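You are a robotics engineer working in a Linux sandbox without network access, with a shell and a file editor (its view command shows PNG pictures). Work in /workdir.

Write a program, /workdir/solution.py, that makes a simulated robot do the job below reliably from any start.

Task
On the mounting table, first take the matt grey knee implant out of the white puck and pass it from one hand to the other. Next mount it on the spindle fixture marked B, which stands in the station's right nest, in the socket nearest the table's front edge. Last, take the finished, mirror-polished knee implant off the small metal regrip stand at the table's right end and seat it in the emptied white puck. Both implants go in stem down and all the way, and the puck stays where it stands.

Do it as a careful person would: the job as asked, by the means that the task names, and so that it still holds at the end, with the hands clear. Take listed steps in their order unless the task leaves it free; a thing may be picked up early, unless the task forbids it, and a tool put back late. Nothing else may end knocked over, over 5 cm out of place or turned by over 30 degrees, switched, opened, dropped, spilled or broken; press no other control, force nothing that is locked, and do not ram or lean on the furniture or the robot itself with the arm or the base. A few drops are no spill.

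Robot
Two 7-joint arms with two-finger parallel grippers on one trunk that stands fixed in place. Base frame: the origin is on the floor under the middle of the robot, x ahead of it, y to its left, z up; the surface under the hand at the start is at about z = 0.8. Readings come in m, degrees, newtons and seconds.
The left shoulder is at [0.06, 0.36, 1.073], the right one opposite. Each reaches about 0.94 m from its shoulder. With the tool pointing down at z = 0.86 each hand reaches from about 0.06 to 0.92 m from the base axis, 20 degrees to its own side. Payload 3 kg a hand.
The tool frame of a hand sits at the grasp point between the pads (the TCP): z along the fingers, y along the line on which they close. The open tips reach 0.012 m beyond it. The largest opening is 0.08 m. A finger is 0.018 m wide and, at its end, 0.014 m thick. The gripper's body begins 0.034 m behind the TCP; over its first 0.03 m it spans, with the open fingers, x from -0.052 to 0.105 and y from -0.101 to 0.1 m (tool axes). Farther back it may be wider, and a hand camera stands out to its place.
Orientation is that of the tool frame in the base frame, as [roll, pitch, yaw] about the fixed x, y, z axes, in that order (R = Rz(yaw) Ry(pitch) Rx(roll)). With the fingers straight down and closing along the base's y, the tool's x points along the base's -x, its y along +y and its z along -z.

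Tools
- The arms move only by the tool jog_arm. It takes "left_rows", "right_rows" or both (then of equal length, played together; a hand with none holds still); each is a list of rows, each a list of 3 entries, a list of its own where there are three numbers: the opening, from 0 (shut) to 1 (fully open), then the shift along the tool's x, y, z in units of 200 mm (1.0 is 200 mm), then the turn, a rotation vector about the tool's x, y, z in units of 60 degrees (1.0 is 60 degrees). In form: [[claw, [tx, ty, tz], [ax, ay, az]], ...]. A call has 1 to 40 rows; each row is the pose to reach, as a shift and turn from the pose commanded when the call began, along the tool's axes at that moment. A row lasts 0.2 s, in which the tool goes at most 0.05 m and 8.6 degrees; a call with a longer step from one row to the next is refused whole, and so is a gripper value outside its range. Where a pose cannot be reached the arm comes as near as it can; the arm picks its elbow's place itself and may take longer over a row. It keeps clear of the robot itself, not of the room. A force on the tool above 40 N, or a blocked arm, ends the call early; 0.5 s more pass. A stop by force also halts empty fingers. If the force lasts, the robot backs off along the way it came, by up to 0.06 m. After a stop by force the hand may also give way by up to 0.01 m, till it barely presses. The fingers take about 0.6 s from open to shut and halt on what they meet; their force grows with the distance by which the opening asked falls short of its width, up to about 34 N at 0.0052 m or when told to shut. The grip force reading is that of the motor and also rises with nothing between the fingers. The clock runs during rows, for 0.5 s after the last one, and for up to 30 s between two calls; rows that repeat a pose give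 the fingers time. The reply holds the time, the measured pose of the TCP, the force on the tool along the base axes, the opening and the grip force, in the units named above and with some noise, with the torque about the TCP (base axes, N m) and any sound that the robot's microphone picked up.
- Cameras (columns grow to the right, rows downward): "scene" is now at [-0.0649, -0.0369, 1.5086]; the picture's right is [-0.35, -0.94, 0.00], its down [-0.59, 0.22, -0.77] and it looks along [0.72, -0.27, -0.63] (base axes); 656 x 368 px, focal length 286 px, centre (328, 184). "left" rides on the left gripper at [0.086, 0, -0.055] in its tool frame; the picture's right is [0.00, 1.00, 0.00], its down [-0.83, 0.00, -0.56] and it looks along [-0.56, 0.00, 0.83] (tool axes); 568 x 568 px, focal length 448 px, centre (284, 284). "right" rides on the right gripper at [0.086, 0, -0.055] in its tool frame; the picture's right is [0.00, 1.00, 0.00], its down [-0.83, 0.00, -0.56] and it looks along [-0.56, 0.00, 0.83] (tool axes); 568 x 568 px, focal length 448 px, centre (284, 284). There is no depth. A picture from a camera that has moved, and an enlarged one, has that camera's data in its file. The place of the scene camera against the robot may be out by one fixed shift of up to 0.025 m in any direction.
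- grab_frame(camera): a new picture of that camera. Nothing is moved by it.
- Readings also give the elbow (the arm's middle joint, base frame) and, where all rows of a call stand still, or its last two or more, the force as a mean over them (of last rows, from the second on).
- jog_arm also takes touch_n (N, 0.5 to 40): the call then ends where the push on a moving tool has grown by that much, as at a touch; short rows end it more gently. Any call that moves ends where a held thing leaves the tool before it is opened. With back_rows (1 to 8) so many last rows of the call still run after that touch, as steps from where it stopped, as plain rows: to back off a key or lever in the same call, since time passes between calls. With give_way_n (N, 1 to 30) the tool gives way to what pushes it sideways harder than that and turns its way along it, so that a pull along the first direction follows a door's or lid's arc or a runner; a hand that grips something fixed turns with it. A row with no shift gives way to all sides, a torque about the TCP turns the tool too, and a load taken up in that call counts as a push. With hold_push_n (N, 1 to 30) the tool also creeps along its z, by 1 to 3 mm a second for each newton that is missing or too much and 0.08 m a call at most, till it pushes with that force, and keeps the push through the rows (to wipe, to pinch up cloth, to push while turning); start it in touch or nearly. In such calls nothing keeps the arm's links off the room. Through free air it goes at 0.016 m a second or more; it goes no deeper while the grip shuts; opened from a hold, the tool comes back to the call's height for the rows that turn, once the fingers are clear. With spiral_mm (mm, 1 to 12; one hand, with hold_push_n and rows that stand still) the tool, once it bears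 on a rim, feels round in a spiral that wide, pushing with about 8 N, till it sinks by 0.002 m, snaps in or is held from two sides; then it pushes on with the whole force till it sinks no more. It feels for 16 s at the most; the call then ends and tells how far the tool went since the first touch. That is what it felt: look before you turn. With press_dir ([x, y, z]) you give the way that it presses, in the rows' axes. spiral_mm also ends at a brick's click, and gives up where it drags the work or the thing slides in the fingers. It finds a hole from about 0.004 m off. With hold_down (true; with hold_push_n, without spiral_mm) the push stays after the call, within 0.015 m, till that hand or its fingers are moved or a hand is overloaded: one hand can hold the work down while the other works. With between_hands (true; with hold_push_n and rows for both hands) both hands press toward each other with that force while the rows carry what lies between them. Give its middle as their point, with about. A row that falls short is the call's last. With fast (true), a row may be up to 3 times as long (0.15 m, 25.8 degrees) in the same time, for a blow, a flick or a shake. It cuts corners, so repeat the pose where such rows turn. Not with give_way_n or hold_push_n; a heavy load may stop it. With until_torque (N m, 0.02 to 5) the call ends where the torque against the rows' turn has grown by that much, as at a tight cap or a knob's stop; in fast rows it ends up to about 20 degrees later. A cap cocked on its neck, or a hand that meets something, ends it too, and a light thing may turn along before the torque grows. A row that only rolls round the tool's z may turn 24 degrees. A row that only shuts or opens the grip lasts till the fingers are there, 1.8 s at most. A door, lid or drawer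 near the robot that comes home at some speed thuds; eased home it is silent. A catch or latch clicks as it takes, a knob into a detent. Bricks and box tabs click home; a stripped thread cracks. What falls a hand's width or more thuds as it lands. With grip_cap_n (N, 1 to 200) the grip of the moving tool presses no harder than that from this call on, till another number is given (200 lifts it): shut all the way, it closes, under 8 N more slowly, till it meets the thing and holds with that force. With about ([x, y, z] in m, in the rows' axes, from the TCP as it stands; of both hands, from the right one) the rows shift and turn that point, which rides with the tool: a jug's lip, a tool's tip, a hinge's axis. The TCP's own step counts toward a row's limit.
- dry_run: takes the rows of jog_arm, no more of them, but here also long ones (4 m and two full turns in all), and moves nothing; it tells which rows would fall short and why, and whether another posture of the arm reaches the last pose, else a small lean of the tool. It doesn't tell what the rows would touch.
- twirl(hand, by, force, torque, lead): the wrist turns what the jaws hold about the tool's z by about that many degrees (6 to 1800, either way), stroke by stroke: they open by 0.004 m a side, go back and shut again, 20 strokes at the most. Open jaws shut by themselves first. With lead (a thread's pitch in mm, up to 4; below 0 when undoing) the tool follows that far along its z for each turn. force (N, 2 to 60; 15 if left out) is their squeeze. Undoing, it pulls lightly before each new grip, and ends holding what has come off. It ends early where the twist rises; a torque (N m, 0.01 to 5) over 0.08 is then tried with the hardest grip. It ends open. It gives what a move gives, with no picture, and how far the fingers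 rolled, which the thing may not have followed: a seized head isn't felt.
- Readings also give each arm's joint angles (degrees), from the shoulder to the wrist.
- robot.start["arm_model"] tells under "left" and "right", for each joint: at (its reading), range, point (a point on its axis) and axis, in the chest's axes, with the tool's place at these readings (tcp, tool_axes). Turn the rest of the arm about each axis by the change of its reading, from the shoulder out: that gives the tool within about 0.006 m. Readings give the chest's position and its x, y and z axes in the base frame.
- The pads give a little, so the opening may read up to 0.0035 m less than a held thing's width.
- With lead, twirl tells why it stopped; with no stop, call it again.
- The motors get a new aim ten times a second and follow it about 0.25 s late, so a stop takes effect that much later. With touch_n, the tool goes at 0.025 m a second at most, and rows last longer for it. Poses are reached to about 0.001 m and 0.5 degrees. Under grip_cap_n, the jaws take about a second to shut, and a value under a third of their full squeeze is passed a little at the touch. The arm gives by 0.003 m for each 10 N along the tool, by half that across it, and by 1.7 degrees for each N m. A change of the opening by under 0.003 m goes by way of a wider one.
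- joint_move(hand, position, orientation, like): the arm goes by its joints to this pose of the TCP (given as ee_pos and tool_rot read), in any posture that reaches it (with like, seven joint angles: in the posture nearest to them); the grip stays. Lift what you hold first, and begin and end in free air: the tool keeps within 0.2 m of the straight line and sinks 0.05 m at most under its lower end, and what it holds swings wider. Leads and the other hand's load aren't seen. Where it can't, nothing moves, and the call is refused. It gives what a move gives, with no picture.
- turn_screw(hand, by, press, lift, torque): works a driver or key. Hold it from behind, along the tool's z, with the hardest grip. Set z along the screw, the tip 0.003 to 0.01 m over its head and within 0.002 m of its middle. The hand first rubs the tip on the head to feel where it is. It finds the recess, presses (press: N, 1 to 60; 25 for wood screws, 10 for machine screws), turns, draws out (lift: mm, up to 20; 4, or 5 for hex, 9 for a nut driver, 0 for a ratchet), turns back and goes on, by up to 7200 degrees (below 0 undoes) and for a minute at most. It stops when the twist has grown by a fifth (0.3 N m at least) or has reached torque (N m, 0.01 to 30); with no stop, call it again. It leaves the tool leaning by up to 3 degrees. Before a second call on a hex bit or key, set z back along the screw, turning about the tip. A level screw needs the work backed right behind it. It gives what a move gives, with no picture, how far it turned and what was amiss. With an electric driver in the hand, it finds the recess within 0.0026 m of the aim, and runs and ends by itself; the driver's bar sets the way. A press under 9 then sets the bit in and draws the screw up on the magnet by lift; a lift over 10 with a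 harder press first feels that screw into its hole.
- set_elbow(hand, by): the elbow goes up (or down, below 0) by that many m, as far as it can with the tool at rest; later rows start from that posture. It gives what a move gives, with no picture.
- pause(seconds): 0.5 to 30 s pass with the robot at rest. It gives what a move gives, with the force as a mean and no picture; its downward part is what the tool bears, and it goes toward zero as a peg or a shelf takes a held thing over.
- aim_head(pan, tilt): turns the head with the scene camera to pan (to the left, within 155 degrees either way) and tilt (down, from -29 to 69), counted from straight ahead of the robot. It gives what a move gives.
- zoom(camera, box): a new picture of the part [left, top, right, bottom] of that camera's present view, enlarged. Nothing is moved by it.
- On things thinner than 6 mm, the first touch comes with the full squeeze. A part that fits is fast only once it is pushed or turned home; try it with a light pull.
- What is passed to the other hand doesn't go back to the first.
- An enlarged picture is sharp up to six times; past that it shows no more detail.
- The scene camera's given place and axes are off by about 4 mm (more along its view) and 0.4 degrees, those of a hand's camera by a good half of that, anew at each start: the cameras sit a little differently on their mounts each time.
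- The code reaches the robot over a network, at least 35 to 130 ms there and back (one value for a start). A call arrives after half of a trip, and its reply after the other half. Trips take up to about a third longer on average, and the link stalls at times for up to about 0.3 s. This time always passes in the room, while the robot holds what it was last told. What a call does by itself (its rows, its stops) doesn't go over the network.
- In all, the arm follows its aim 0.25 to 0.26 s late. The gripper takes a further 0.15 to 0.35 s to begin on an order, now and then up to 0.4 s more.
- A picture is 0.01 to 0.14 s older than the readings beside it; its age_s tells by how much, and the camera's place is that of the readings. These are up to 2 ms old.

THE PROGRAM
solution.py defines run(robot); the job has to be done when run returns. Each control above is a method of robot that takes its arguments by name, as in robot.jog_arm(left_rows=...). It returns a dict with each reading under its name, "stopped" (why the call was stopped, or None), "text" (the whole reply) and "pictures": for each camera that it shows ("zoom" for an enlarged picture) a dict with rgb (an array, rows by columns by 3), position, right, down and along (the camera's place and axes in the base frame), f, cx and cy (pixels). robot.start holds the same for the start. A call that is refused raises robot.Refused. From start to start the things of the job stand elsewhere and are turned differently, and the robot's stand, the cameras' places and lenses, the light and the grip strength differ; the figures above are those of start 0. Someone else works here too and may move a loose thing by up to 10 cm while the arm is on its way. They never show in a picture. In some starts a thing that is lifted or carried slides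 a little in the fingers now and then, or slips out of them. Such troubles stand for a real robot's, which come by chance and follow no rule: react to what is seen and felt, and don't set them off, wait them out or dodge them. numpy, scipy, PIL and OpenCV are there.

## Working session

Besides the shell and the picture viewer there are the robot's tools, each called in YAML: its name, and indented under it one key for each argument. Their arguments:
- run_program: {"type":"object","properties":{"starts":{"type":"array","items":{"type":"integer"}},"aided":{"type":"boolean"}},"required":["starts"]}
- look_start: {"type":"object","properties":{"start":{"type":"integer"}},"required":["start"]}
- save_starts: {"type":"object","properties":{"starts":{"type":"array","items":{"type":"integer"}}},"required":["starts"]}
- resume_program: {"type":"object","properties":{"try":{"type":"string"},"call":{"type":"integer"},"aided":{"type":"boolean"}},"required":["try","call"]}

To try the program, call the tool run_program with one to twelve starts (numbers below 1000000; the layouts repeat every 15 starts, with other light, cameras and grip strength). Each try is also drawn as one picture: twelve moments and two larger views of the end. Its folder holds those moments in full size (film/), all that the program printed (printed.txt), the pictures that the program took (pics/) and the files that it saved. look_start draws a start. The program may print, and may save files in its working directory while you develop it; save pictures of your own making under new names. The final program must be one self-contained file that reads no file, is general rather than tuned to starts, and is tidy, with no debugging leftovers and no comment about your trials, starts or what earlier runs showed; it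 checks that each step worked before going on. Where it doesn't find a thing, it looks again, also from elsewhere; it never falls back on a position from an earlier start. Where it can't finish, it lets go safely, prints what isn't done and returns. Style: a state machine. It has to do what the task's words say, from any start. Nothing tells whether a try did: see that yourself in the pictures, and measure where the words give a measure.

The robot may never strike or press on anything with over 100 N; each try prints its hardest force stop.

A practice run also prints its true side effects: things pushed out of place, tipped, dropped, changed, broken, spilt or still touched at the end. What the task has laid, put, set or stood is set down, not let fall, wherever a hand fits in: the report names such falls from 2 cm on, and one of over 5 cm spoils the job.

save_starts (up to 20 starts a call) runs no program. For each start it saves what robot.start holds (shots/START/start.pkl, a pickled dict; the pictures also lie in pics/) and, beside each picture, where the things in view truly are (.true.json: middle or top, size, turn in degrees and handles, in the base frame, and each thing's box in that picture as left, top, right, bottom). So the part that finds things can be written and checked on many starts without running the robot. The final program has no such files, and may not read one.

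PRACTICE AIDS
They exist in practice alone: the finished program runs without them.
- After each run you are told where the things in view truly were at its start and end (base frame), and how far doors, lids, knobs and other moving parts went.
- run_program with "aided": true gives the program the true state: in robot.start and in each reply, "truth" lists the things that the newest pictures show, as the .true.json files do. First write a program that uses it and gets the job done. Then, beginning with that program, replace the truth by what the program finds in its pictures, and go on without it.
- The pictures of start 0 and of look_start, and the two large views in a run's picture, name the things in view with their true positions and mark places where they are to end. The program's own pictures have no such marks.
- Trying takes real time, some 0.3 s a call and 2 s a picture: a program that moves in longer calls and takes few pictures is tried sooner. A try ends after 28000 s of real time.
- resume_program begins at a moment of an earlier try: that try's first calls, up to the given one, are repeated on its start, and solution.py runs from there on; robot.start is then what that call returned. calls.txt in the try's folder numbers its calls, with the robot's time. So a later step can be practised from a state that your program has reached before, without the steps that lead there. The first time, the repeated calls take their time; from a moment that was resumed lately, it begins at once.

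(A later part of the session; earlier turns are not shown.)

View /workdir/tmp/a.png

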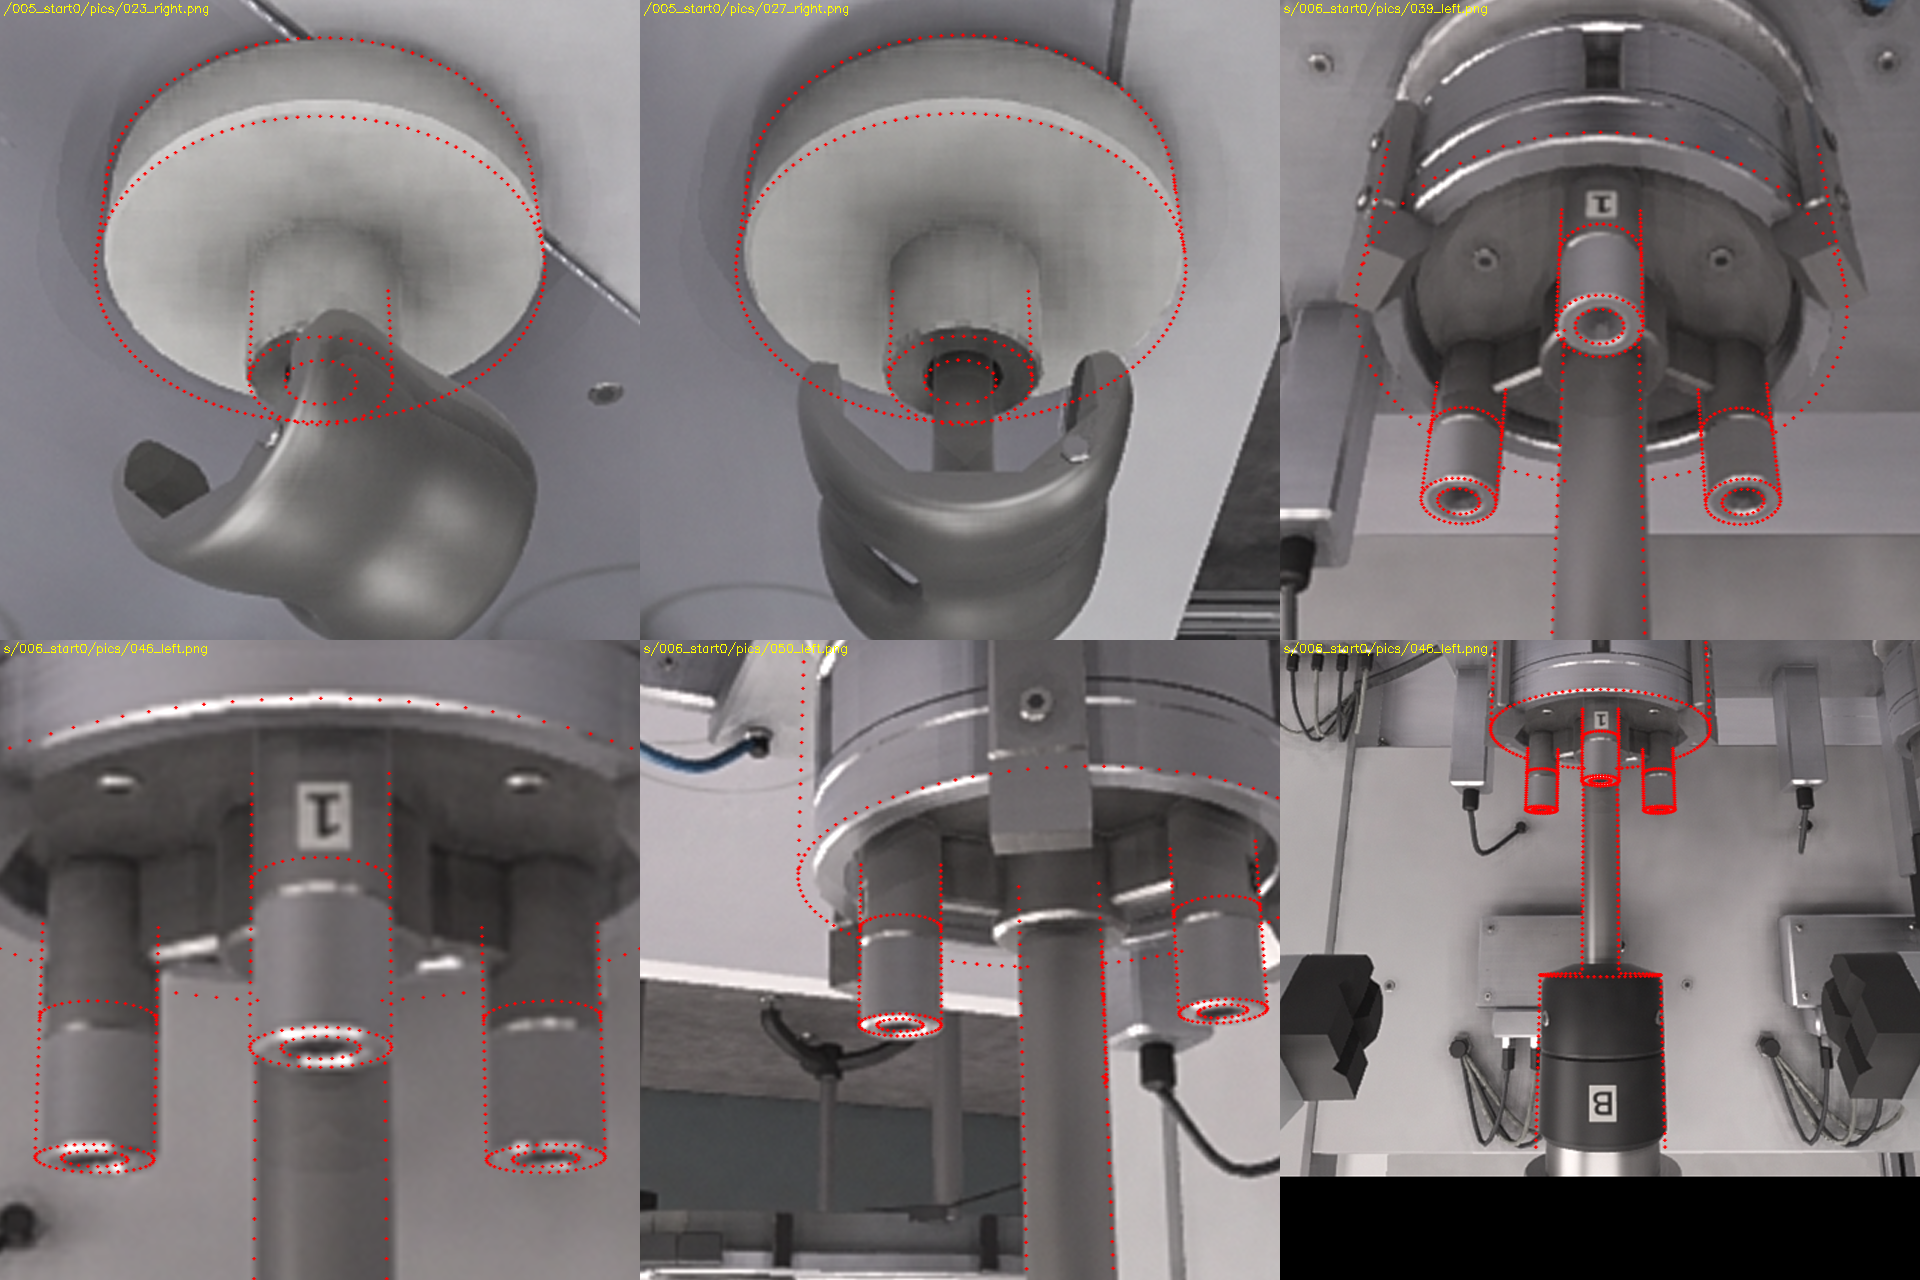

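```bash
cd /workdir && ls && ls src runs && cat src/a_head.py src/b_models.py src/c_vision.py
```

```text
chain.py
k2.py
kin.py
kin_test.py
mont.py
pics
runs
shots
solution.py
src
start0
t1.py
t2.py
t3.py
tmp
util.py
vt.py
x1.py
x2.py
x3.py
x4.py
x5.py
xcommon.py
xlib.py
runs:
002_start9
003_start0
004_start0
005_start0
006_start0
008_start9
009_start0
010_start0
011_start0
012_start0
012_start1
012_start10
012_start11
012_start2
012_start3
012_start4
012_start5
012_start6
012_start7
012_start8
012_start9
013_start0
014_start4
015_start0
015_start1
015_start11
015_start2
015_start3
015_start9
016_start0
016_start1
016_start11
016_start2
016_start9
017_start4
018_start0
018_start1
018_start11
018_start2
018_start4
019_start0
019_start1
019_start11
019_start2
019_start9

src:
a_head.py
b_models.py
c_vision.py
"""Mount the matt knee implant on fixture B and seat the polished one in the white puck.

The right hand hooks its pads under an implant's top plate, so that the implant hangs on
them. The left hand takes the matt implant over by its stem and mounts it from the front.
Things are found by laying the outlines of simple 3-D models over the pictures' edges.
Lengths are in metres and angles in degrees, in the base frame unless stated otherwise.
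"""
from collections import namedtuple

import cv2
import numpy as np
from scipy.spatial.transform import Rotation

MM = 0.001
UP = np.array([0.0, 0.0, 1.0])


# ------------------------------------------------------------------ geometry

def unit(v):
    v = np.asarray(v, float)
    return v / (np.linalg.norm(v, axis=-1, keepdims=True) + 1e-12)


def turn(vector):
    """Rotation matrix of a rotation vector given in degrees."""
    return Rotation.from_rotvec(vector, degrees=True).as_matrix()


def turn_of(matrix):
    """Rotation vector, in degrees, of a rotation matrix."""
    return Rotation.from_matrix(matrix).as_rotvec(degrees=True)


def heading(azimuth, elevation=0.0):
    a, e = np.radians([azimuth, elevation])
    return np.array([np.cos(a) * np.cos(e), np.sin(a) * np.cos(e), np.sin(e)])


def azimuth_of(v):
    return float(np.degrees(np.arctan2(v[1], v[0])))


def wrap(angle):
    return (angle + 180.0) % 360.0 - 180.0


class Pose(namedtuple("Pose", "p R")):
    """A frame: its origin p and its axes, the columns of R."""

    def __matmul__(self, other):
        return Pose(self.p + self.R @ other.p, self.R @ other.R)

    def inverse(self):
        return Pose(-self.R.T @ self.p, self.R.T)

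    def place(self, points):
        return np.asarray(points) @ self.R.T + self.p

    def local(self, points):
        return (np.asarray(points) - self.p) @ self.R

    def shifted(self, by):
        return Pose(self.p + by, self.R)

    @property
    def yaw(self):
        return azimuth_of(self.R[:, 0])

    @property
    def lean(self):
        return float(np.degrees(np.arccos(np.clip(self.R[2, 2], -1, 1))))


def upright(p, yaw=0.0):
    return Pose(np.array(p, float), turn(UP * yaw))


def gap_between(a, b):
    """Distance and angle between two poses."""
    return np.linalg.norm(a.p - b.p), np.linalg.norm(turn_of(a.R.T @ b.R))


def tool_axes(azimuth, tilt=0.0):
    """Axes of a hand that comes from an azimuth, tilted from the vertical, camera outermost."""
    z, x = -heading(azimuth, 90 - tilt), heading(azimuth, -tilt)
    return np.column_stack([x, np.cross(z, x), z])


# ------------------------------------------------------------------ models
# A part gives its edges as seen from an eye (points and directions), and tells which
# points lie inside it, so that hidden edges can be left out.

class Turned:
    """An upright turned part: (radius, height) pairs in mm, from the bottom up."""

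    def __init__(self, profile, rings=(), at=(0, 0), step=2.0):
        self.r, self.z = np.array(profile, float).T * MM
        self.at = np.array([*at, 0]) * MM
        self.sides = np.arange(self.z[0] + step * MM / 2, self.z[-1], step * MM)
        points, along = [np.zeros((0, 3))], [np.zeros((0, 3))]
        for r, z in rings:
            a = np.linspace(0, 2 * np.pi, max(16, int(2 * np.pi * r / step)), endpoint=False)
            points.append(np.column_stack([r * np.cos(a), r * np.sin(a), z + 0 * a]) * MM)
            along.append(np.column_stack([-np.sin(a), np.cos(a), 0 * a]))
        self.rings = np.vstack(points), np.vstack(along)

    def edges(self, eye):
        eye = eye - self.at
        z = self.sides
        r = np.interp(z, self.z, self.r)
        slope = (np.interp(z + 1e-5, self.z, self.r) - r) / 1e-5
        cosine = (r + slope * (eye[2] - z)) / np.hypot(eye[0], eye[1])
        seen = np.abs(cosine) < 0.95
        points, along = [self.rings[0]], [self.rings[1]]
        for side in (-1, 1):
            a = np.arctan2(eye[1], eye[0]) + side * np.arccos(cosine[seen])
            out = np.column_stack([np.cos(a), np.sin(a), 0 * a])
            points.append(out * r[seen, None] + UP * z[seen, None])
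            along.append(out * slope[seen, None] + UP)
        return np.vstack(points) + self.at, np.vstack(along)

    def holds(self, p):
        p = p - self.at
        limit = np.interp(p[..., 2], self.z, self.r, left=0, right=0)
        return np.hypot(p[..., 0], p[..., 1]) < limit - 0.2 * MM


class Shell:
    """The implant's C-shaped shell: two mirrored bands swept round a level axis.

    The origin is the stem's tip, z runs up the stem and y points to the notch. Each row
    gives, at an angle from the top, the band's inner and outer radius and the x of its
    inner and outer side, in mm.
    """

    AXIS = 49.5 * MM
    ROWS = np.array([
        [-122, 25.0, 26.5, -6.0, 12.0],
        [-116, 23.6, 28.0, -8.0, 20.0],
        [-100, 21.3, 28.3, -8.0, 25.5],
        [-68, 22.6, 28.3, -8.0, 28.5],
        [-45, 20.8, 28.3, -8.0, 30.0],
        [-24, 22.0, 28.3, -8.0, 30.0],
        [0, 20.0, 28.5, -8.0, 30.0],
        [12, 20.5, 28.5, -3.0, 30.0],
        [24, 22.0, 28.5, 6.0, 30.0],
        [45, 20.8, 28.5, 8.0, 29.5],
        [68, 22.6, 28.5, 8.0, 28.5],
        [98, 21.2, 28.3, 8.0, 27.0],
        [106, 22.0, 26.5, 11.0, 24.0],
    ])
    ROUND = 7.0, 2.5

    def __init__(self):
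        knots = self.ROWS[:, 0]
        angle = np.interp(np.arange(4 * len(knots) - 3) / 4, np.arange(len(knots)), knots)
        inner, outer, left, right = (v[:, None] for v in self.band(angle))
        t = np.linspace(0, np.pi, 19)
        across = np.sign(np.cos(t)) * np.abs(np.cos(t)) ** (2 / self.ROUND[0])
        across = np.r_[np.interp(np.arange(37) / 2, np.arange(19), across), np.linspace(-1, 1, 13)[1:-1]]
        rise = np.where(np.arange(48) < 37, 1 - np.abs(across) ** self.ROUND[0], 0) ** (1 / self.ROUND[1])
        r, a = inner + (outer - inner) * rise, np.radians(angle)[:, None]
        x = (left + right + (right - left) * across) / 2
        grid = np.stack([x, r * np.sin(a), self.AXIS + r * np.cos(a)], -1)
        normal = np.cross(np.gradient(grid, axis=0), np.roll(grid, -1, 1) - np.roll(grid, 1, 1))
        self.grids = [(grid * m, unit(normal) * m) for m in ([1, 1, 1], [-1, 1, 1])]

    def band(self, angle):
        return [np.interp(angle, self.ROWS[:, 0], column) * MM for column in self.ROWS.T[1:]]

    def edges(self, eye):
        points, along = [], []
        for grid, normal in self.grids:
            facing = np.sum(normal * unit(eye - grid), -1)
            for axis in (0, 1):
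                next_grid, next_normal, next_facing = (np.roll(v, -1, axis) for v in (grid, normal, facing))
                rim = facing * next_facing < 0
                rim[-1] &= axis == 1
                share = (facing[rim] / (facing[rim] - next_facing[rim]))[:, None]
                p = grid[rim] + share * (next_grid[rim] - grid[rim])
                points.append(p)
                along.append(np.cross(normal[rim] + share * (next_normal[rim] - normal[rim]), eye - p))
            for end in (0, -1):
                points.append(grid[end, :37])
                along.append(np.gradient(grid[end, :37], axis=0))
        points, along = np.vstack(points), np.vstack(along)
        spread = np.unique(np.floor(points / (2.5 * MM)) @ [1, 1e2, 1e4], return_index=True)[1]
        return points[spread], along[spread]

    def holds(self, p):
        y, z = p[..., 1], p[..., 2] - self.AXIS
        angle = np.degrees(np.arctan2(y, z))
        inner, outer, left, right = self.band(angle)
        across = np.abs(2 * np.abs(p[..., 0]) - left - right) / (right - left)
        rise = (np.hypot(y, z) - inner) / (outer - inner)
        within = (angle > self.ROWS[0, 0]) & (angle < self.ROWS[-1, 0]) & (rise > 0.03)
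        return within & (across ** self.ROUND[0] + np.abs(rise) ** self.ROUND[1] < 0.96)


class Model:
    """Parts that make up a thing; depth is how far one of them can lie behind another."""

    def __init__(self, parts, depth, middle):
        self.parts = parts
        self.steps = np.geomspace(1 * MM, depth, 30)[:, None]
        self.middle = UP * middle

    def holds(self, p):
        return np.any([part.holds(p) for part in self.parts], axis=0)

    def edges(self, pose, eye, screens=()):
        """Edges seen from the eye, in the model's frame. Screens: (model, pose) that may hide them."""
        eye = pose.local(eye)
        points, along = map(np.vstack, zip(*(part.edges(eye) for part in self.parts)))
        sight = unit(eye - points)[:, None]
        hidden = self.holds(points[:, None] + sight * self.steps).any(1)
        for model, place in screens:
            line = points[:, None] + sight * np.arange(1, 60)[:, None] * 2.5 * MM
            hidden |= model.holds(place.local(pose.place(line))).any(1)
        return points[~hidden], unit(along[~hidden])


STEM = Turned([(4.5, 0), (6, 1.5), (6, 58), (9, 69)], rings=[(4.5, 0)])
IMPLANT = Model([Shell(), STEM], 0.07, 0.055)


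# ------------------------------------------------------------------ vision

Fit = namedtuple("Fit", "pose score")


class View:
    """A picture, the pose of its camera (axes: right, down, along) and its edges."""

    def __init__(self, picture, offset=(0, 0, 0)):
        axes = np.column_stack([picture[k] for k in ("right", "down", "along")])
        axes = Rotation.from_matrix(axes).as_matrix()
        self.camera = Pose(np.array(picture["position"]) + axes @ offset, axes)
        self.f = picture["f"]
        self.centre = np.array([picture["cx"], picture["cy"]]) - 0.5
        grey = np.sqrt(np.asarray(picture["rgb"], np.float32).mean(2) + 8)
        self.size = np.array(grey.shape[::-1])
        smooth = cv2.GaussianBlur(grey, (0, 0), 0.9)
        gx, gy = (cv2.Scharr(smooth, cv2.CV_32F, *d) / 32 for d in ((1, 0), (0, 1)))
        steep = np.hypot(gx, gy) + 1e-9
        gx, gy = gx / steep, gy / steep
        u, v = np.meshgrid(*(np.arange(n, dtype=np.float32) for n in self.size))
        ahead, behind = (cv2.remap(steep, u + s * gx, v + s * gy, cv2.INTER_LINEAR) for s in (1, -1))
        faint = 0.04 + 1.5 * np.percentile(steep, 30)
        weight = (steep >= ahead) * (steep > behind) * steep ** 2 / (steep ** 2 + faint ** 2)
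        # Directions are kept with doubled angles: an edge counts whichever side is the brighter.
        self.edges = np.dstack([weight * (gx * gx - gy * gy), weight * 2 * gx * gy]).astype(np.float32)
        self.fields = {}

    def field(self, blur):
        """The edges, spread over some pixels; 1 on a clean edge."""
        level = round(2 * np.log2(max(blur, 1.0)))
        if level not in self.fields:
            blur = 2 ** (level / 2)
            field = cv2.GaussianBlur(self.edges, (0, 0), blur) * np.float32(2.5 * blur)
            self.fields[level] = field / (1 + np.sum(field ** 2, 2, keepdims=True) ** 2 / 2) ** 0.25
        return self.fields[level]

    def project(self, points):
        p = self.camera.local(points)
        return self.centre + self.f * p[..., :2] / np.maximum(p[..., 2:], 0.01)

    def shows(self, points, margin=0):
        uv = self.project(points)
        return np.all((uv > margin) & (uv < self.size - 1 - margin), -1)

    def agreement(self, points, along, blur):
        """How well edges (candidates x points x 3) lie on the picture's; blur is in metres."""
        middle = points[len(points) // 2]
        du, dv = unit(self.project(middle + along * MM) - self.project(middle)).T
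        distance = np.linalg.norm(middle.mean(0) - self.camera.p)
        found = cv2.remap(self.field(blur * self.f / distance), self.project(points).astype(np.float32),
                          None, cv2.INTER_LINEAR)
        return found.reshape(len(points), -1) @ np.column_stack([dv * dv - du * du, -2 * du * dv]).ravel()


def scan(model, views, middle, reach, step, yaws=(0,), keep=6):
    """The best upright places of a model on a level grid round a middle."""
    tile = 0.3 * min(np.linalg.norm(view.camera.p - middle) for view in views)
    count = int(np.ceil(2 * reach / tile))
    ticks = np.array_split(np.arange(-reach, reach + step / 2, step), count)
    found = []
    for xs in ticks:
        for ys in ticks:
            shifts = np.stack(np.meshgrid(xs, ys, [0]), -1).reshape(-1, 3)
            centre = shifts.mean(0)
            for yaw in yaws:
                pose = upright(middle + centre, yaw)
                score = np.zeros(len(shifts))
                for view in views:
                    points, along = model.edges(pose, view.camera.p)
                    few = slice(None, None, 1 + len(points) // 120)
                    moved = pose.place(points[few]) + (shifts - centre)[:, None]
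                    score += view.agreement(moved, along[few] @ pose.R.T, step / 2) / moved.shape[1]
                found += [(score[i], middle + shifts[i], yaw) for i in np.argsort(-score)[:8]]
    best = []
    for _, p, yaw in sorted(found, key=lambda f: -f[0]):
        if not any(np.linalg.norm(p - b.p) < 3 * step and abs(wrap(yaw - b.yaw)) < 25 for b in best):
            best.append(upright(p, yaw))
        if len(best) == keep:
            break
    return best


def refine(model, views, pose, shift, spin, screens=(), blur=None, rounds=12):
    """Fit a model near a pose by sampling ever more narrowly.

    shift and spin are the expected errors along and about the model's own axes.
    """
    random = np.random.default_rng(0)
    prior = np.r_[shift, spin].astype(float)
    mean, spread = np.zeros(6), np.diag(prior ** 2)
    blur = blur or 0.5 * max(shift)

    def varied(changes):
        rotations = turn(changes[:, 3:])
        places = changes[:, :3] + model.middle - rotations @ model.middle
        return pose.place(places), pose.R @ rotations

    def rate(changes, outlines, width):
        places, rotations = varied(changes)
        total = np.zeros(len(changes))
        for view, points, along in outlines:
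            moved = points @ rotations.transpose(0, 2, 1) + places[:, None]
            total += view.agreement(moved, along, width) / max(len(points), 30)
        return total / len(views)

    for i in range(rounds):
        if i % 4 == 0:
            now = Pose(*(v[0] for v in varied(mean[None])))
            outlines = []
            for view in views:
                points, along = model.edges(now, view.camera.p, screens)
                seen = view.shows(now.place(points), 3)
                if seen.any():
                    outlines.append((view, points[seen], along[seen] @ now.R.T))
        changes = random.multivariate_normal(mean, spread, 150, method="eigh")
        stray = np.sum((changes / (prior + 1e-9)) ** 2, 1)
        best = changes[np.argsort(0.002 * stray - rate(changes, outlines, blur * 0.75 ** i))[:20]]
        spread = 0.35 * spread + 0.65 * (best - mean).T @ (best - mean) / len(best)
        mean = best.mean(0)
    return Fit(Pose(*(v[0] for v in varied(mean[None]))), float(rate(mean[None], outlines, 0)[0]))
```

```bash
cd /workdir && cat vt.py t3.py util.py && cat xlib.py chain.py xcommon.py x5.py
```

```text
import glob,json,time,pickle,sys
from util import load
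for f in ('a_head','b_models','c_vision'): exec(open('/workdir/src/%s.py'%f).read())
np.set_printoptions(precision=2,suppress=True,linewidth=170)
def V(f,off=(0,0,0)):
    p=load(f);v=View(p,np.array(off,float));v.rgb=p['rgb'];v.name=f;return v
def draw(v,items,zoom=1.0,crop=None,edges=False):
    im=v.rgb[...,::-1].copy()
    if edges: im=np.dstack([np.clip(np.hypot(*v.edges.transpose(2,0,1))*255,0,255).astype(np.uint8)]*3)
    o=np.zeros(2)
    if crop is not None:
        c,size=crop;uv=v.project(c);h=v.f*size/2/v.camera.local(c)[2];o=uv-h;zoom=zoom/(2*h)
        n=int(round(2*h*zoom));im=cv2.warpAffine(im,np.array([[zoom,0,-o[0]*zoom],[0,zoom,-o[1]*zoom]]),(n,n),flags=cv2.INTER_CUBIC)
    else:
        im=cv2.warpAffine(im,np.array([[zoom,0,0],[0,zoom,0]],float),tuple((v.size*zoom).astype(int)),flags=cv2.INTER_CUBIC)
    cols=[(0,0,255),(0,255,0),(255,128,0),(0,255,255)]
    for k,it in enumerate(items):
        m,pose=it[:2];P,T=m.edges(pose,v.camera.p,it[2] if len(it)>2 else ())
        for u in (v.project(pose.place(P))-o)*zoom:
            if np.abs(u).max()<5000: cv2.circle(im,tuple(np.round(u*16).astype(int)),18,cols[k%4],-1,cv2.LINE_AA,4)
    cv2.putText(im,v.name[-30:],(3,12),0,0.4,(0,255,255),1)
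    return im
def sheet(ims,cols,out='tmp/a.png'):
    h=max(i.shape[0] for i in ims);w=max(i.shape[1] for i in ims);rows=-(-len(ims)//cols)
    S=np.zeros((rows*h,cols*w,3),np.uint8)
    for k,i in enumerate(ims): S[k//cols*h:k//cols*h+i.shape[0],k%cols*w:k%cols*w+i.shape[1]]=i
    cv2.imwrite(out,S)
exec(open('vt.py').read())
PUCK=Model([Turned([(46,0),(46,22),(14,22.1),(14,46)],rings=[(46,0),(46,22),(14,46),(7,46)])],0.09,0.03)
def sock(a): return Turned([(12.5,-40),(12.5,23)],rings=[(12.5,23),(7,23),(12.5,-8)],at=(55+55*np.cos(np.radians(a)),55*np.sin(np.radians(a))))
FIX=Model([sock(180),sock(60),sock(-60),Turned([(13,-40),(13,150),(42.5,150.1),(42.5,260)],rings=[(42.5,150)],at=(55,0),step=4),Turned([(85,-110),(85,-30)],rings=[(85,-30)],at=(55,0),step=5)],0.2,0)
P=upright([0.53,-0.3,0.8]);F=upright([0.845,-0.01,1.03])
ims=[]
for f in('024','028'):
    v=V(f'runs/005_start0/pics/0{int(f)-1}_right.png');ims.append(draw(v,[(PUCK,P)],640,(P.p+[0,0,.03],0.13)))
for f,c,sz in(('039_left',0.0,0.2),('046_left',0.0,0.12),('050_left',0.0,0.2),('046_left',0.14,0.42)):
    v=V(f'runs/006_start0/pics/{f}.png');ims.append(draw(v,[(FIX,F)],640,(F.p+[0.02,0,c],sz)))
sheet(ims,3)
import json,pickle,numpy as np,cv2
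from PIL import Image
def load(png):
    d=json.load(open(png[:-4]+'.json'))
    for k in ('position','right','down','along'): d[k]=np.array(d[k],float)
    d['rgb']=np.array(Image.open(png).convert('RGB'))
    return d
def proj(p,P):
    P=np.asarray(P,float)-p['position']
    z=P@p['along']
    return np.stack([p['cx']+p['f']*(P@p['right'])/z,p['cy']+p['f']*(P@p['down'])/z],-1)
def ray(p,uv):
    uv=np.asarray(uv,float)
    d=p['along']+((uv[...,0:1]-p['cx'])/p['f'])*p['right']+((uv[...,1:2]-p['cy'])/p['f'])*p['down']
    return d/np.linalg.norm(d,axis=-1,keepdims=True)
def onz(p,uv,z):
    d=ray(p,uv); t=(z-p['position'][2])/d[...,2:3]
    return p['position']+t*d
def tri(obs):
    A=np.zeros((3,3));b=np.zeros(3)
    for p,uv in obs:
        d=ray(p,uv);M=np.eye(3)-np.outer(d,d);A+=M;b+=M@p['position']
    X=np.linalg.solve(A,b)
    return X,[np.round(proj(p,X)-uv,1) for p,uv in obs]
def ortho(p,z,x0,x1,y0,y1,res=0.001):
    xs=np.arange(x1,x0,-res);ys=np.arange(y1,y0,-res)
    X,Y=np.meshgrid(xs,ys,indexing='ij')
    uv=proj(p,np.stack([X,Y,np.full_like(X,z)],-1)).astype(np.float32)-0.5
    return cv2.remap(p['rgb'],uv[...,0],uv[...,1],cv2.INTER_LINEAR)
import numpy as np, cv2, pickle, time
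from scipy.spatial.transform import Rotation as Rot
np.set_printoptions(precision=4,suppress=True,linewidth=160)
def unit(v):
    v=np.asarray(v,float); return v/np.linalg.norm(v)
def rpy2R(r): return Rot.from_euler('xyz',r,degrees=True).as_matrix()
def R2rpy(R):
    import warnings
    with warnings.catch_warnings():
        warnings.simplefilter('ignore')
        return Rot.from_matrix(R).as_euler('xyz',degrees=True)
def rot(axis,deg): return Rot.from_rotvec(unit(axis)*np.radians(deg)).as_matrix()
def frame(z,y):
    z=unit(z);y=np.asarray(y,float);y=unit(y-(y@z)*z);return np.column_stack([np.cross(y,z),y,z])
CAM_P=np.array([0.0856,0,-0.0547])
CAM_R=np.array([[0,1,0],[-0.8273,0,-0.5618],[-0.5618,0,0.8273]]).T
def cam_pose(eye,target,right):
    a=unit(np.array(target)-eye); r=np.asarray(right,float); r=unit(r-(r@a)*a); d=np.cross(a,r)
    R=np.column_stack([r,d,a])@CAM_R.T
    R=Rot.from_matrix(R).as_matrix()
    return np.array(eye)-R@CAM_P,R
class Arm:
    def __init__(s,start,hand):
        m=start['arm_model'][hand]
        s.at=np.array(m['at']);s.rng=np.array(m['range'])
        C=np.array(start['chest axes']).T;c=np.array(start['chest position'])
        s.pt=np.array(m['point'])@C.T+c;s.ax=np.array([unit(a) for a in m['axis']])@C.T
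        s.tcp=C@np.array(m['tcp'])+c;s.R0=Rot.from_matrix(C@np.array(m['tool_axes']).T).as_matrix()
    def fk(s,q):
        R=np.eye(3);t=np.zeros(3);P=[];A=[]
        for i in range(7):
            P.append(R@s.pt[i]+t);A.append(R@s.ax[i])
            a=s.ax[i];th=np.radians(q[i]-s.at[i]);K=np.array([[0,-a[2],a[1]],[a[2],0,-a[0]],[-a[1],a[0],0]])
            Ri=np.eye(3)+np.sin(th)*K+(1-np.cos(th))*K@K
            t=R@(s.pt[i]-Ri@s.pt[i])+t;R=R@Ri
        return R@s.tcp+t,R@s.R0,np.array(P),np.array(A)
    def ik(s,p,R,q0,it=80,margin=3,pull=0.0):
        q=np.array(q0,float);mid=s.rng.mean(1);half=(s.rng[:,1]-s.rng[:,0])/2
        for k in range(it):
            pp,RR,P,A=s.fk(q)
            e=np.r_[p-pp,0.3*Rot.from_matrix(R@RR.T).as_rotvec()]
            if np.linalg.norm(e)<1e-4 and (pull==0 or k>it//2): break
            J=np.vstack([np.cross(A,pp-P).T,0.3*A.T])
            Ji=J.T@np.linalg.inv(J@J.T+1e-4*np.eye(6))
            dq=np.degrees(Ji@e)
            if pull and k<=it//2: dq+=(np.eye(7)-Ji@J)@(-pull*((q-mid)/half)**5)
            dq*=min(1,15/max(1e-9,np.abs(dq).max()))
            q=np.clip(q+dq,s.rng[:,0]+margin,s.rng[:,1]-margin)
        return q,np.linalg.norm(e)
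class Bot:
    def __init__(s,robot):
        s.r=robot;s.last=robot.start;s.claw={h:(1.0 if robot.start[h+'_finger_gap']>0.078 else 0.0) for h in('left','right')}
        s.n=0;s.cmd={h:s.pose(h) for h in('left','right')}
    def call(s,name,**k):
        r=getattr(s.r,name)(**k);s.n+=1
        if 'left_ee_pos' in r or 'right_ee_pos' in r: s.last={**s.last,**r}
        return r
    def pose(s,h): return np.array(s.last[h+'_ee_pos']),rpy2R(s.last[h+'_tool_rot'])
    def rows(s,h,way,step=0.04,ang=7.0):
        p0,R0=s.cmd[h];rows=[];pa,Ra=p0,R0
        for p,R in way:
            R=Ra if R is None else R
            rv=Rot.from_matrix(Ra.T@R).as_rotvec()
            n=int(max(1,np.ceil(np.linalg.norm(p-pa)/step),np.ceil(np.degrees(np.linalg.norm(rv))/ang)))
            for i in range(1,n+1):
                pi=pa+(p-pa)*i/n;Ri=Ra@Rot.from_rotvec(rv*i/n).as_matrix()
                rows.append([s.claw[h],(R0.T@(pi-p0)/0.2).tolist(),(np.degrees(Rot.from_matrix(R0.T@Ri).as_rotvec())/60).tolist()])
            pa,Ra=np.array(p),R
        return rows
    def move(s,h,p,R=None,step=0.04,ang=7.0,hold=0,**k):
        p=np.array(p,float)
        while True:
            rows=s.rows(h,[(p,R)],step,ang);more=len(rows)>40-hold
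            rows=rows[:40-hold];rows+=[rows[-1]]*hold
            r=s.call('jog_arm',**{h+'_rows':rows},**k)
            p0,R0=s.cmd[h];l=rows[-1]
            s.cmd[h]=s.pose(h) if r['stopped'] else (p0+R0@np.array(l[1])*0.2,R0@Rot.from_rotvec(np.radians(np.array(l[2])*60)).as_matrix())
            if r['stopped'] or not more:break
        pp,RR=s.pose(h)
        print(s.n,h,'move',p,'err',np.round((pp-p)*1000,1),'ang',0 if R is None else round(np.degrees(Rot.from_matrix(RR.T@R).magnitude()),1),'F',r[h+'_wrist_force'],'q',r[h+'_joint angles'],r['stopped'] or '')
        return r
    def jmove(s,h,p,R,like=None):
        k={} if like is None else {'like':[float(x) for x in like]}
        try: r=s.call('joint_move',hand=h,position=[float(x) for x in p],orientation=[float(x) for x in R2rpy(R)],**k)
        except s.r.Refused as e:
            print('REFUSED',e);return None
        pp,RR=s.pose(h);s.cmd[h]=(np.array(p),R)
        print(s.n,h,'jmove',p,'err',np.round((pp-p)*1000,1),'q',r[h+'_joint angles'],r['stopped'] or '')
        return r
    def grip(s,h,c,n=2,**k):
        s.claw[h]=c
        r=s.call('jog_arm',**{h+'_rows':[[c,[0,0,0],[0,0,0]]]*n},**k)
        print(s.n,h,'grip',c,'gap',r[h+'_finger_gap'],'f',r[h+'_finger_force'],'F',r[h+'_wrist_force'],'M',r[h+'_moment'],r['stopped'] or '')
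        return r
    def pic(s,cam): return s.call('grab_frame',camera=cam)['pictures'][cam]
    def zoom(s,cam,box): return s.call('zoom',camera=cam,box=[float(b) for b in box])['pictures']['zoom']
    def zoom_at(s,cam,p,P,size):
        d=np.array(P)-p['position'];z=d@p['along'];u=p['cx']+p['f']*(d@p['right'])/z;v=p['cy']+p['f']*(d@p['down'])/z
        H,W=p['rgb'].shape[:2];hh=min(p['f']*size/z/2,H/2);hw=hh*W/H
        u=np.clip(u,hw,W-hw);v=np.clip(v,hh,H-hh)
        return s.zoom(cam,[u-hw,v-hh,u+hw,v+hh])
def truth(r,name):
    for t in r.get('truth',[]):
        if t['name']==name: return t
def dirv(az,el): return np.array([np.cos(np.radians(az))*np.cos(np.radians(el)),np.sin(np.radians(az))*np.cos(np.radians(el)),np.sin(np.radians(el))])
def view(b,h,M,az,el,d,sgn,size,joint=False):
    dv=dirv(az,el);right=sgn*np.cross([0,0,1],dv)
    p,R=cam_pose(M+d*dv,M,right)
    if joint:
        if b.jmove(h,p,R) is None: return
    b.move(h,p,R,hold=2)
    pic=b.pic(h)
    if size: b.zoom_at(h,pic,M,size)
    return pic
def tilted(az,tilt):
    o=np.array([np.cos(np.radians(az)),np.sin(np.radians(az)),0]);t=np.radians(tilt)
    z=-(o*np.sin(t)+np.array([0,0,1])*np.cos(t));x=o*np.cos(t)-np.array([0,0,1])*np.sin(t)
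    return np.column_stack([x,np.cross(z,x),z])
def fine(b,h,p,R,n=2,**k):
    b.move(h,p,R,hold=2,**k)
    for i in range(n):
        pp,RR=b.pose(h)
        if np.linalg.norm(pp-p)<0.0004: break
        c,C=b.cmd[h]
        b.move(h,c+p-pp,R@RR.T@C,hold=2);print('      residual',np.round((b.pose(h)[0]-p)*1000,1))
class Chain:
    def __init__(s,start,hand):
        m=start['arm_model'][hand]
        s.at=np.array(m['at']);s.lo,s.hi=np.array(m['range'],float).T
        C=np.array(start['chest axes']).T;c=np.array(start['chest position'])
        s.pt=np.array(m['point'])@C.T+c;s.ax=np.array([unit(a) for a in m['axis']])@C.T
        s.tcp=C@np.array(m['tcp'])+c;s.R0=Rot.from_matrix(C@np.array(m['tool_axes']).T).as_matrix()
        s.K=[np.cross(np.eye(3),a) for a in s.ax]
    def fk(s,q):
        n=len(q);R=np.tile(np.eye(3),(n,1,1));t=np.zeros((n,3));P=np.empty((n,7,3));A=np.empty((n,7,3))
        th=np.radians(q-s.at)
        for i,K in enumerate(s.K):
            P[:,i]=R@s.pt[i]+t;A[:,i]=R@s.ax[i]
            R=R@(np.eye(3)+np.sin(th[:,i,None,None])*K+(1-np.cos(th[:,i,None,None]))*(K@K))
            t=P[:,i]-R@s.pt[i]
        return R@s.tcp+t,R@s.R0,P,A
    def ik(s,p,R,q,it=40):
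        q=np.array(q,float)
        for k in range(it):
            pp,RR,P,A=s.fk(q)
            e=np.c_[p-pp,0.3*Rot.from_matrix(R@RR.transpose(0,2,1)).as_rotvec()]
            J=np.concatenate([np.cross(A,pp[:,None]-P),0.3*A],2)
            dq=np.degrees(J@np.linalg.solve(J.transpose(0,2,1)@J+1e-4*np.eye(6),e[...,None]))[...,0]
            q=np.clip(q+dq*np.minimum(1,25/(np.abs(dq).max(1,keepdims=True)+1e-9)),s.lo,s.hi)
        return q,np.linalg.norm(e,axis=1)
    def margin(s,q): return np.minimum(q-s.lo,s.hi-q).min(-1)
    def sols(s,p,R,n=400):
        q,e=s.ik(np.array(p),R,np.random.default_rng(0).uniform(s.lo,s.hi,(n,7)),60)
        q=q[e<1e-3];q=q[np.argsort(-s.margin(q))];out=[]
        for x in q:
            if not any(np.abs(x-o).max()<35 for o in out): out.append(x)
        return np.array(out).reshape(-1,7)
import builtins
LOG=open('log.txt','w')
def print(*a,**k): builtins.print(*a,file=LOG,flush=True)
say=builtins.print
MATT,POL='matt knee implant','polished knee implant'
def foot(t): return np.array(t['centre'])-[0,0,0.039]
def best(ch,p,R,q0):
    seeds=np.clip(np.array(q0)+np.random.default_rng(0).normal(0,15,(60,7)),ch.lo,ch.hi)
    q,e=ch.ik(np.array(p),R,seeds,40);q=q[e<1e-3]
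    return q[np.argmax(ch.margin(q)-0.1*np.abs(q-q0).max(1))]
def rel(b,h,r,nm=MATT):
    t=truth(r,nm);pp,RR=b.pose(h)
    return (np.round(RR.T@(np.array(t['centre'])-pp)*1000,1),t['tilt'],t['yaw'],b.last[h+'_finger_gap']) if t else None
def fmt(x): return 'none' if x is None else '%s t%d g%.4f'%(x[0],x[1],x[3])
def run(robot):
    b=Bot(robot);L=Chain(robot.start,'left')
    b.move('left',[0.40,0.25,1.2])
    r=b.call('grab_frame',camera='scene')
    t=truth(r,MATT) or truth(robot.start,MATT);S=np.array(truth(r,'fixture B socket 1')['top'])
    az=170;o=dirv(az,0);H=S+0.17*o+[0,0,0.0];R=tilted(az,90)
    p=H+0.09*o+[0,0,0.03];q=best(L,p,R,[110,45,-75,118,-130,25,-178])
    b.jmove('left',p,R,like=q)
    M=foot(t);D=tilted(0,0)
    b.move('right',M+[0,0,0.25],tilted(270,0));b.move('right',M+[0,0,0.13],D,hold=2)
    fine(b,'right',M+[0,0,0.058],D,step=0.02,n=1)
    r=b.grip('right',0.048/0.08,2)
    r=b.move('right',M+[0,0,0.068],D,step=0.003,hold=2)
    r=b.grip('right',0,1,grip_cap_n=6)
    r=b.move('right',M+[0,0,0.12],D,step=0.01)
    r=b.move('right',H+[0,-0.2,0.0635],tilted(az+180,0))
    r=b.move('right',H+[0,0,0.0635],tilted(az+180,0),hold=2);say('there',fmt(rel(b,'right',r)),r['stopped'])
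    H=b.pose('right')[0]-[0,0,0.0635]
    b.claw['left']=0.5
    fine(b,'left',H+0.002*o+[0,0,0.027],R,step=0.02,n=1)
    r=b.grip('left',0,1);say('took',fmt(rel(b,'left',r)))
    r=b.grip('right',1,1)
    c,C=b.cmd['right'];b.move('right',c+[0,0,0.06],C,step=0.02);r=b.move('right',c+[0,-0.25,0.15],C);say('clear',r['clock'],fmt(rel(b,'left',r)))
    last=rel(b,'left',r)
    for i in range(24):
        r=b.move('left',S+[0,0,0.07]+(0.08 if i%2==0 else 0.22)*o,R,step=0.02,hold=1);x=rel(b,'left',r)
        if x is None or last is None or np.linalg.norm(x[0]-last[0])>1.5: say(i,r['clock'],fmt(x),r.get('heard',''),(r['stopped'] or '')[:60])
        last=x
        if r['left_finger_gap']<0.005: return
    b.pic('left')
```

```bash
cd /workdir; ls runs/005_start0/pics runs/006_start0/pics runs/008_start9/pics runs/010_start0/pics runs/011_start0/pics runs/017_start4/pics runs/018_start0/pics runs/019_start0/pics| grep -v json | tr '\n' ' '; ls shots/0 shots/0/pics
```

```text
runs/005_start0/pics: 000_left.png 000_right.png 000_scene.png 006_right.png 007_zoom.png 009_right.png 010_zoom.png 013_right.png 014_zoom.png 016_right.png 017_zoom.png 020_right.png 021_zoom.png 023_right.png 024_zoom.png 027_right.png 028_zoom.png 030_right.png 031_zoom.png 034_right.png 035_zoom.png 037_right.png 038_zoom.png  runs/006_start0/pics: 000_left.png 000_right.png 000_scene.png 004_right.png 005_zoom.png 007_right.png 008_zoom.png 010_right.png 011_zoom.png 014_right.png 015_zoom.png 017_right.png 018_zoom.png 021_right.png 022_zoom.png 024_right.png 025_zoom.png 028_right.png 029_zoom.png 031_right.png 032_zoom.png 036_scene.png 037_zoom.png 039_left.png 040_zoom.png 043_left.png 044_zoom.png 046_left.png 047_zoom.png 050_left.png 051_zoom.png  runs/008_start9/pics: 000_left.png 000_right.png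 000_scene.png 004_right.png 005_zoom.png 007_right.png 008_zoom.png 011_right.png 012_zoom.png 014_right.png 015_zoom.png 018_right.png 019_zoom.png 022_right.png 023_zoom.png  runs/010_start0/pics: 000_left.png 000_right.png 000_scene.png 012_right.png 016_right.png 024_left.png 025_zoom.png 031_left.png 032_zoom.png 038_left.png 039_zoom.png 041_right.png  runs/011_start0/pics: 000_left.png 000_right.png 000_scene.png 020_left.png 031_left.png 032_right.png 033_scene.png 034_zoom.png 041_left.png 047_left.png 050_right.png 051_zoom.png 053_right.png 054_zoom.png 058_right.png 059_zoom.png 060_left.png  runs/017_start4/pics: 000_left.png 000_right.png 000_scene.png 002_scene.png 006_right.png 016_right.png 024_left.png 025_scene.png 026_right.png 031_left.png 032_right.png 033_scene.png 034_zoom.png 037_left.png 038_right.png 039_scene.png 040_zoom.png  runs/018_start0/pics: 000_left.png 000_right.png 000_scene.png 002_scene.png 017_right.png 020_left.png 026_left.png 029_left.png 034_left.png 040_left.png 043_left.png  runs/019_start0/pics: 000_left.png 000_right.png 000_scene.png 002_scene.png 058_left.png shots/0:
pics
start.pkl

shots/0/pics:
000_left.json
000_left.png
000_left.true.json
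000_right.json
000_right.png
000_right.true.json
000_scene.json
000_scene.png
000_scene.true.json
```

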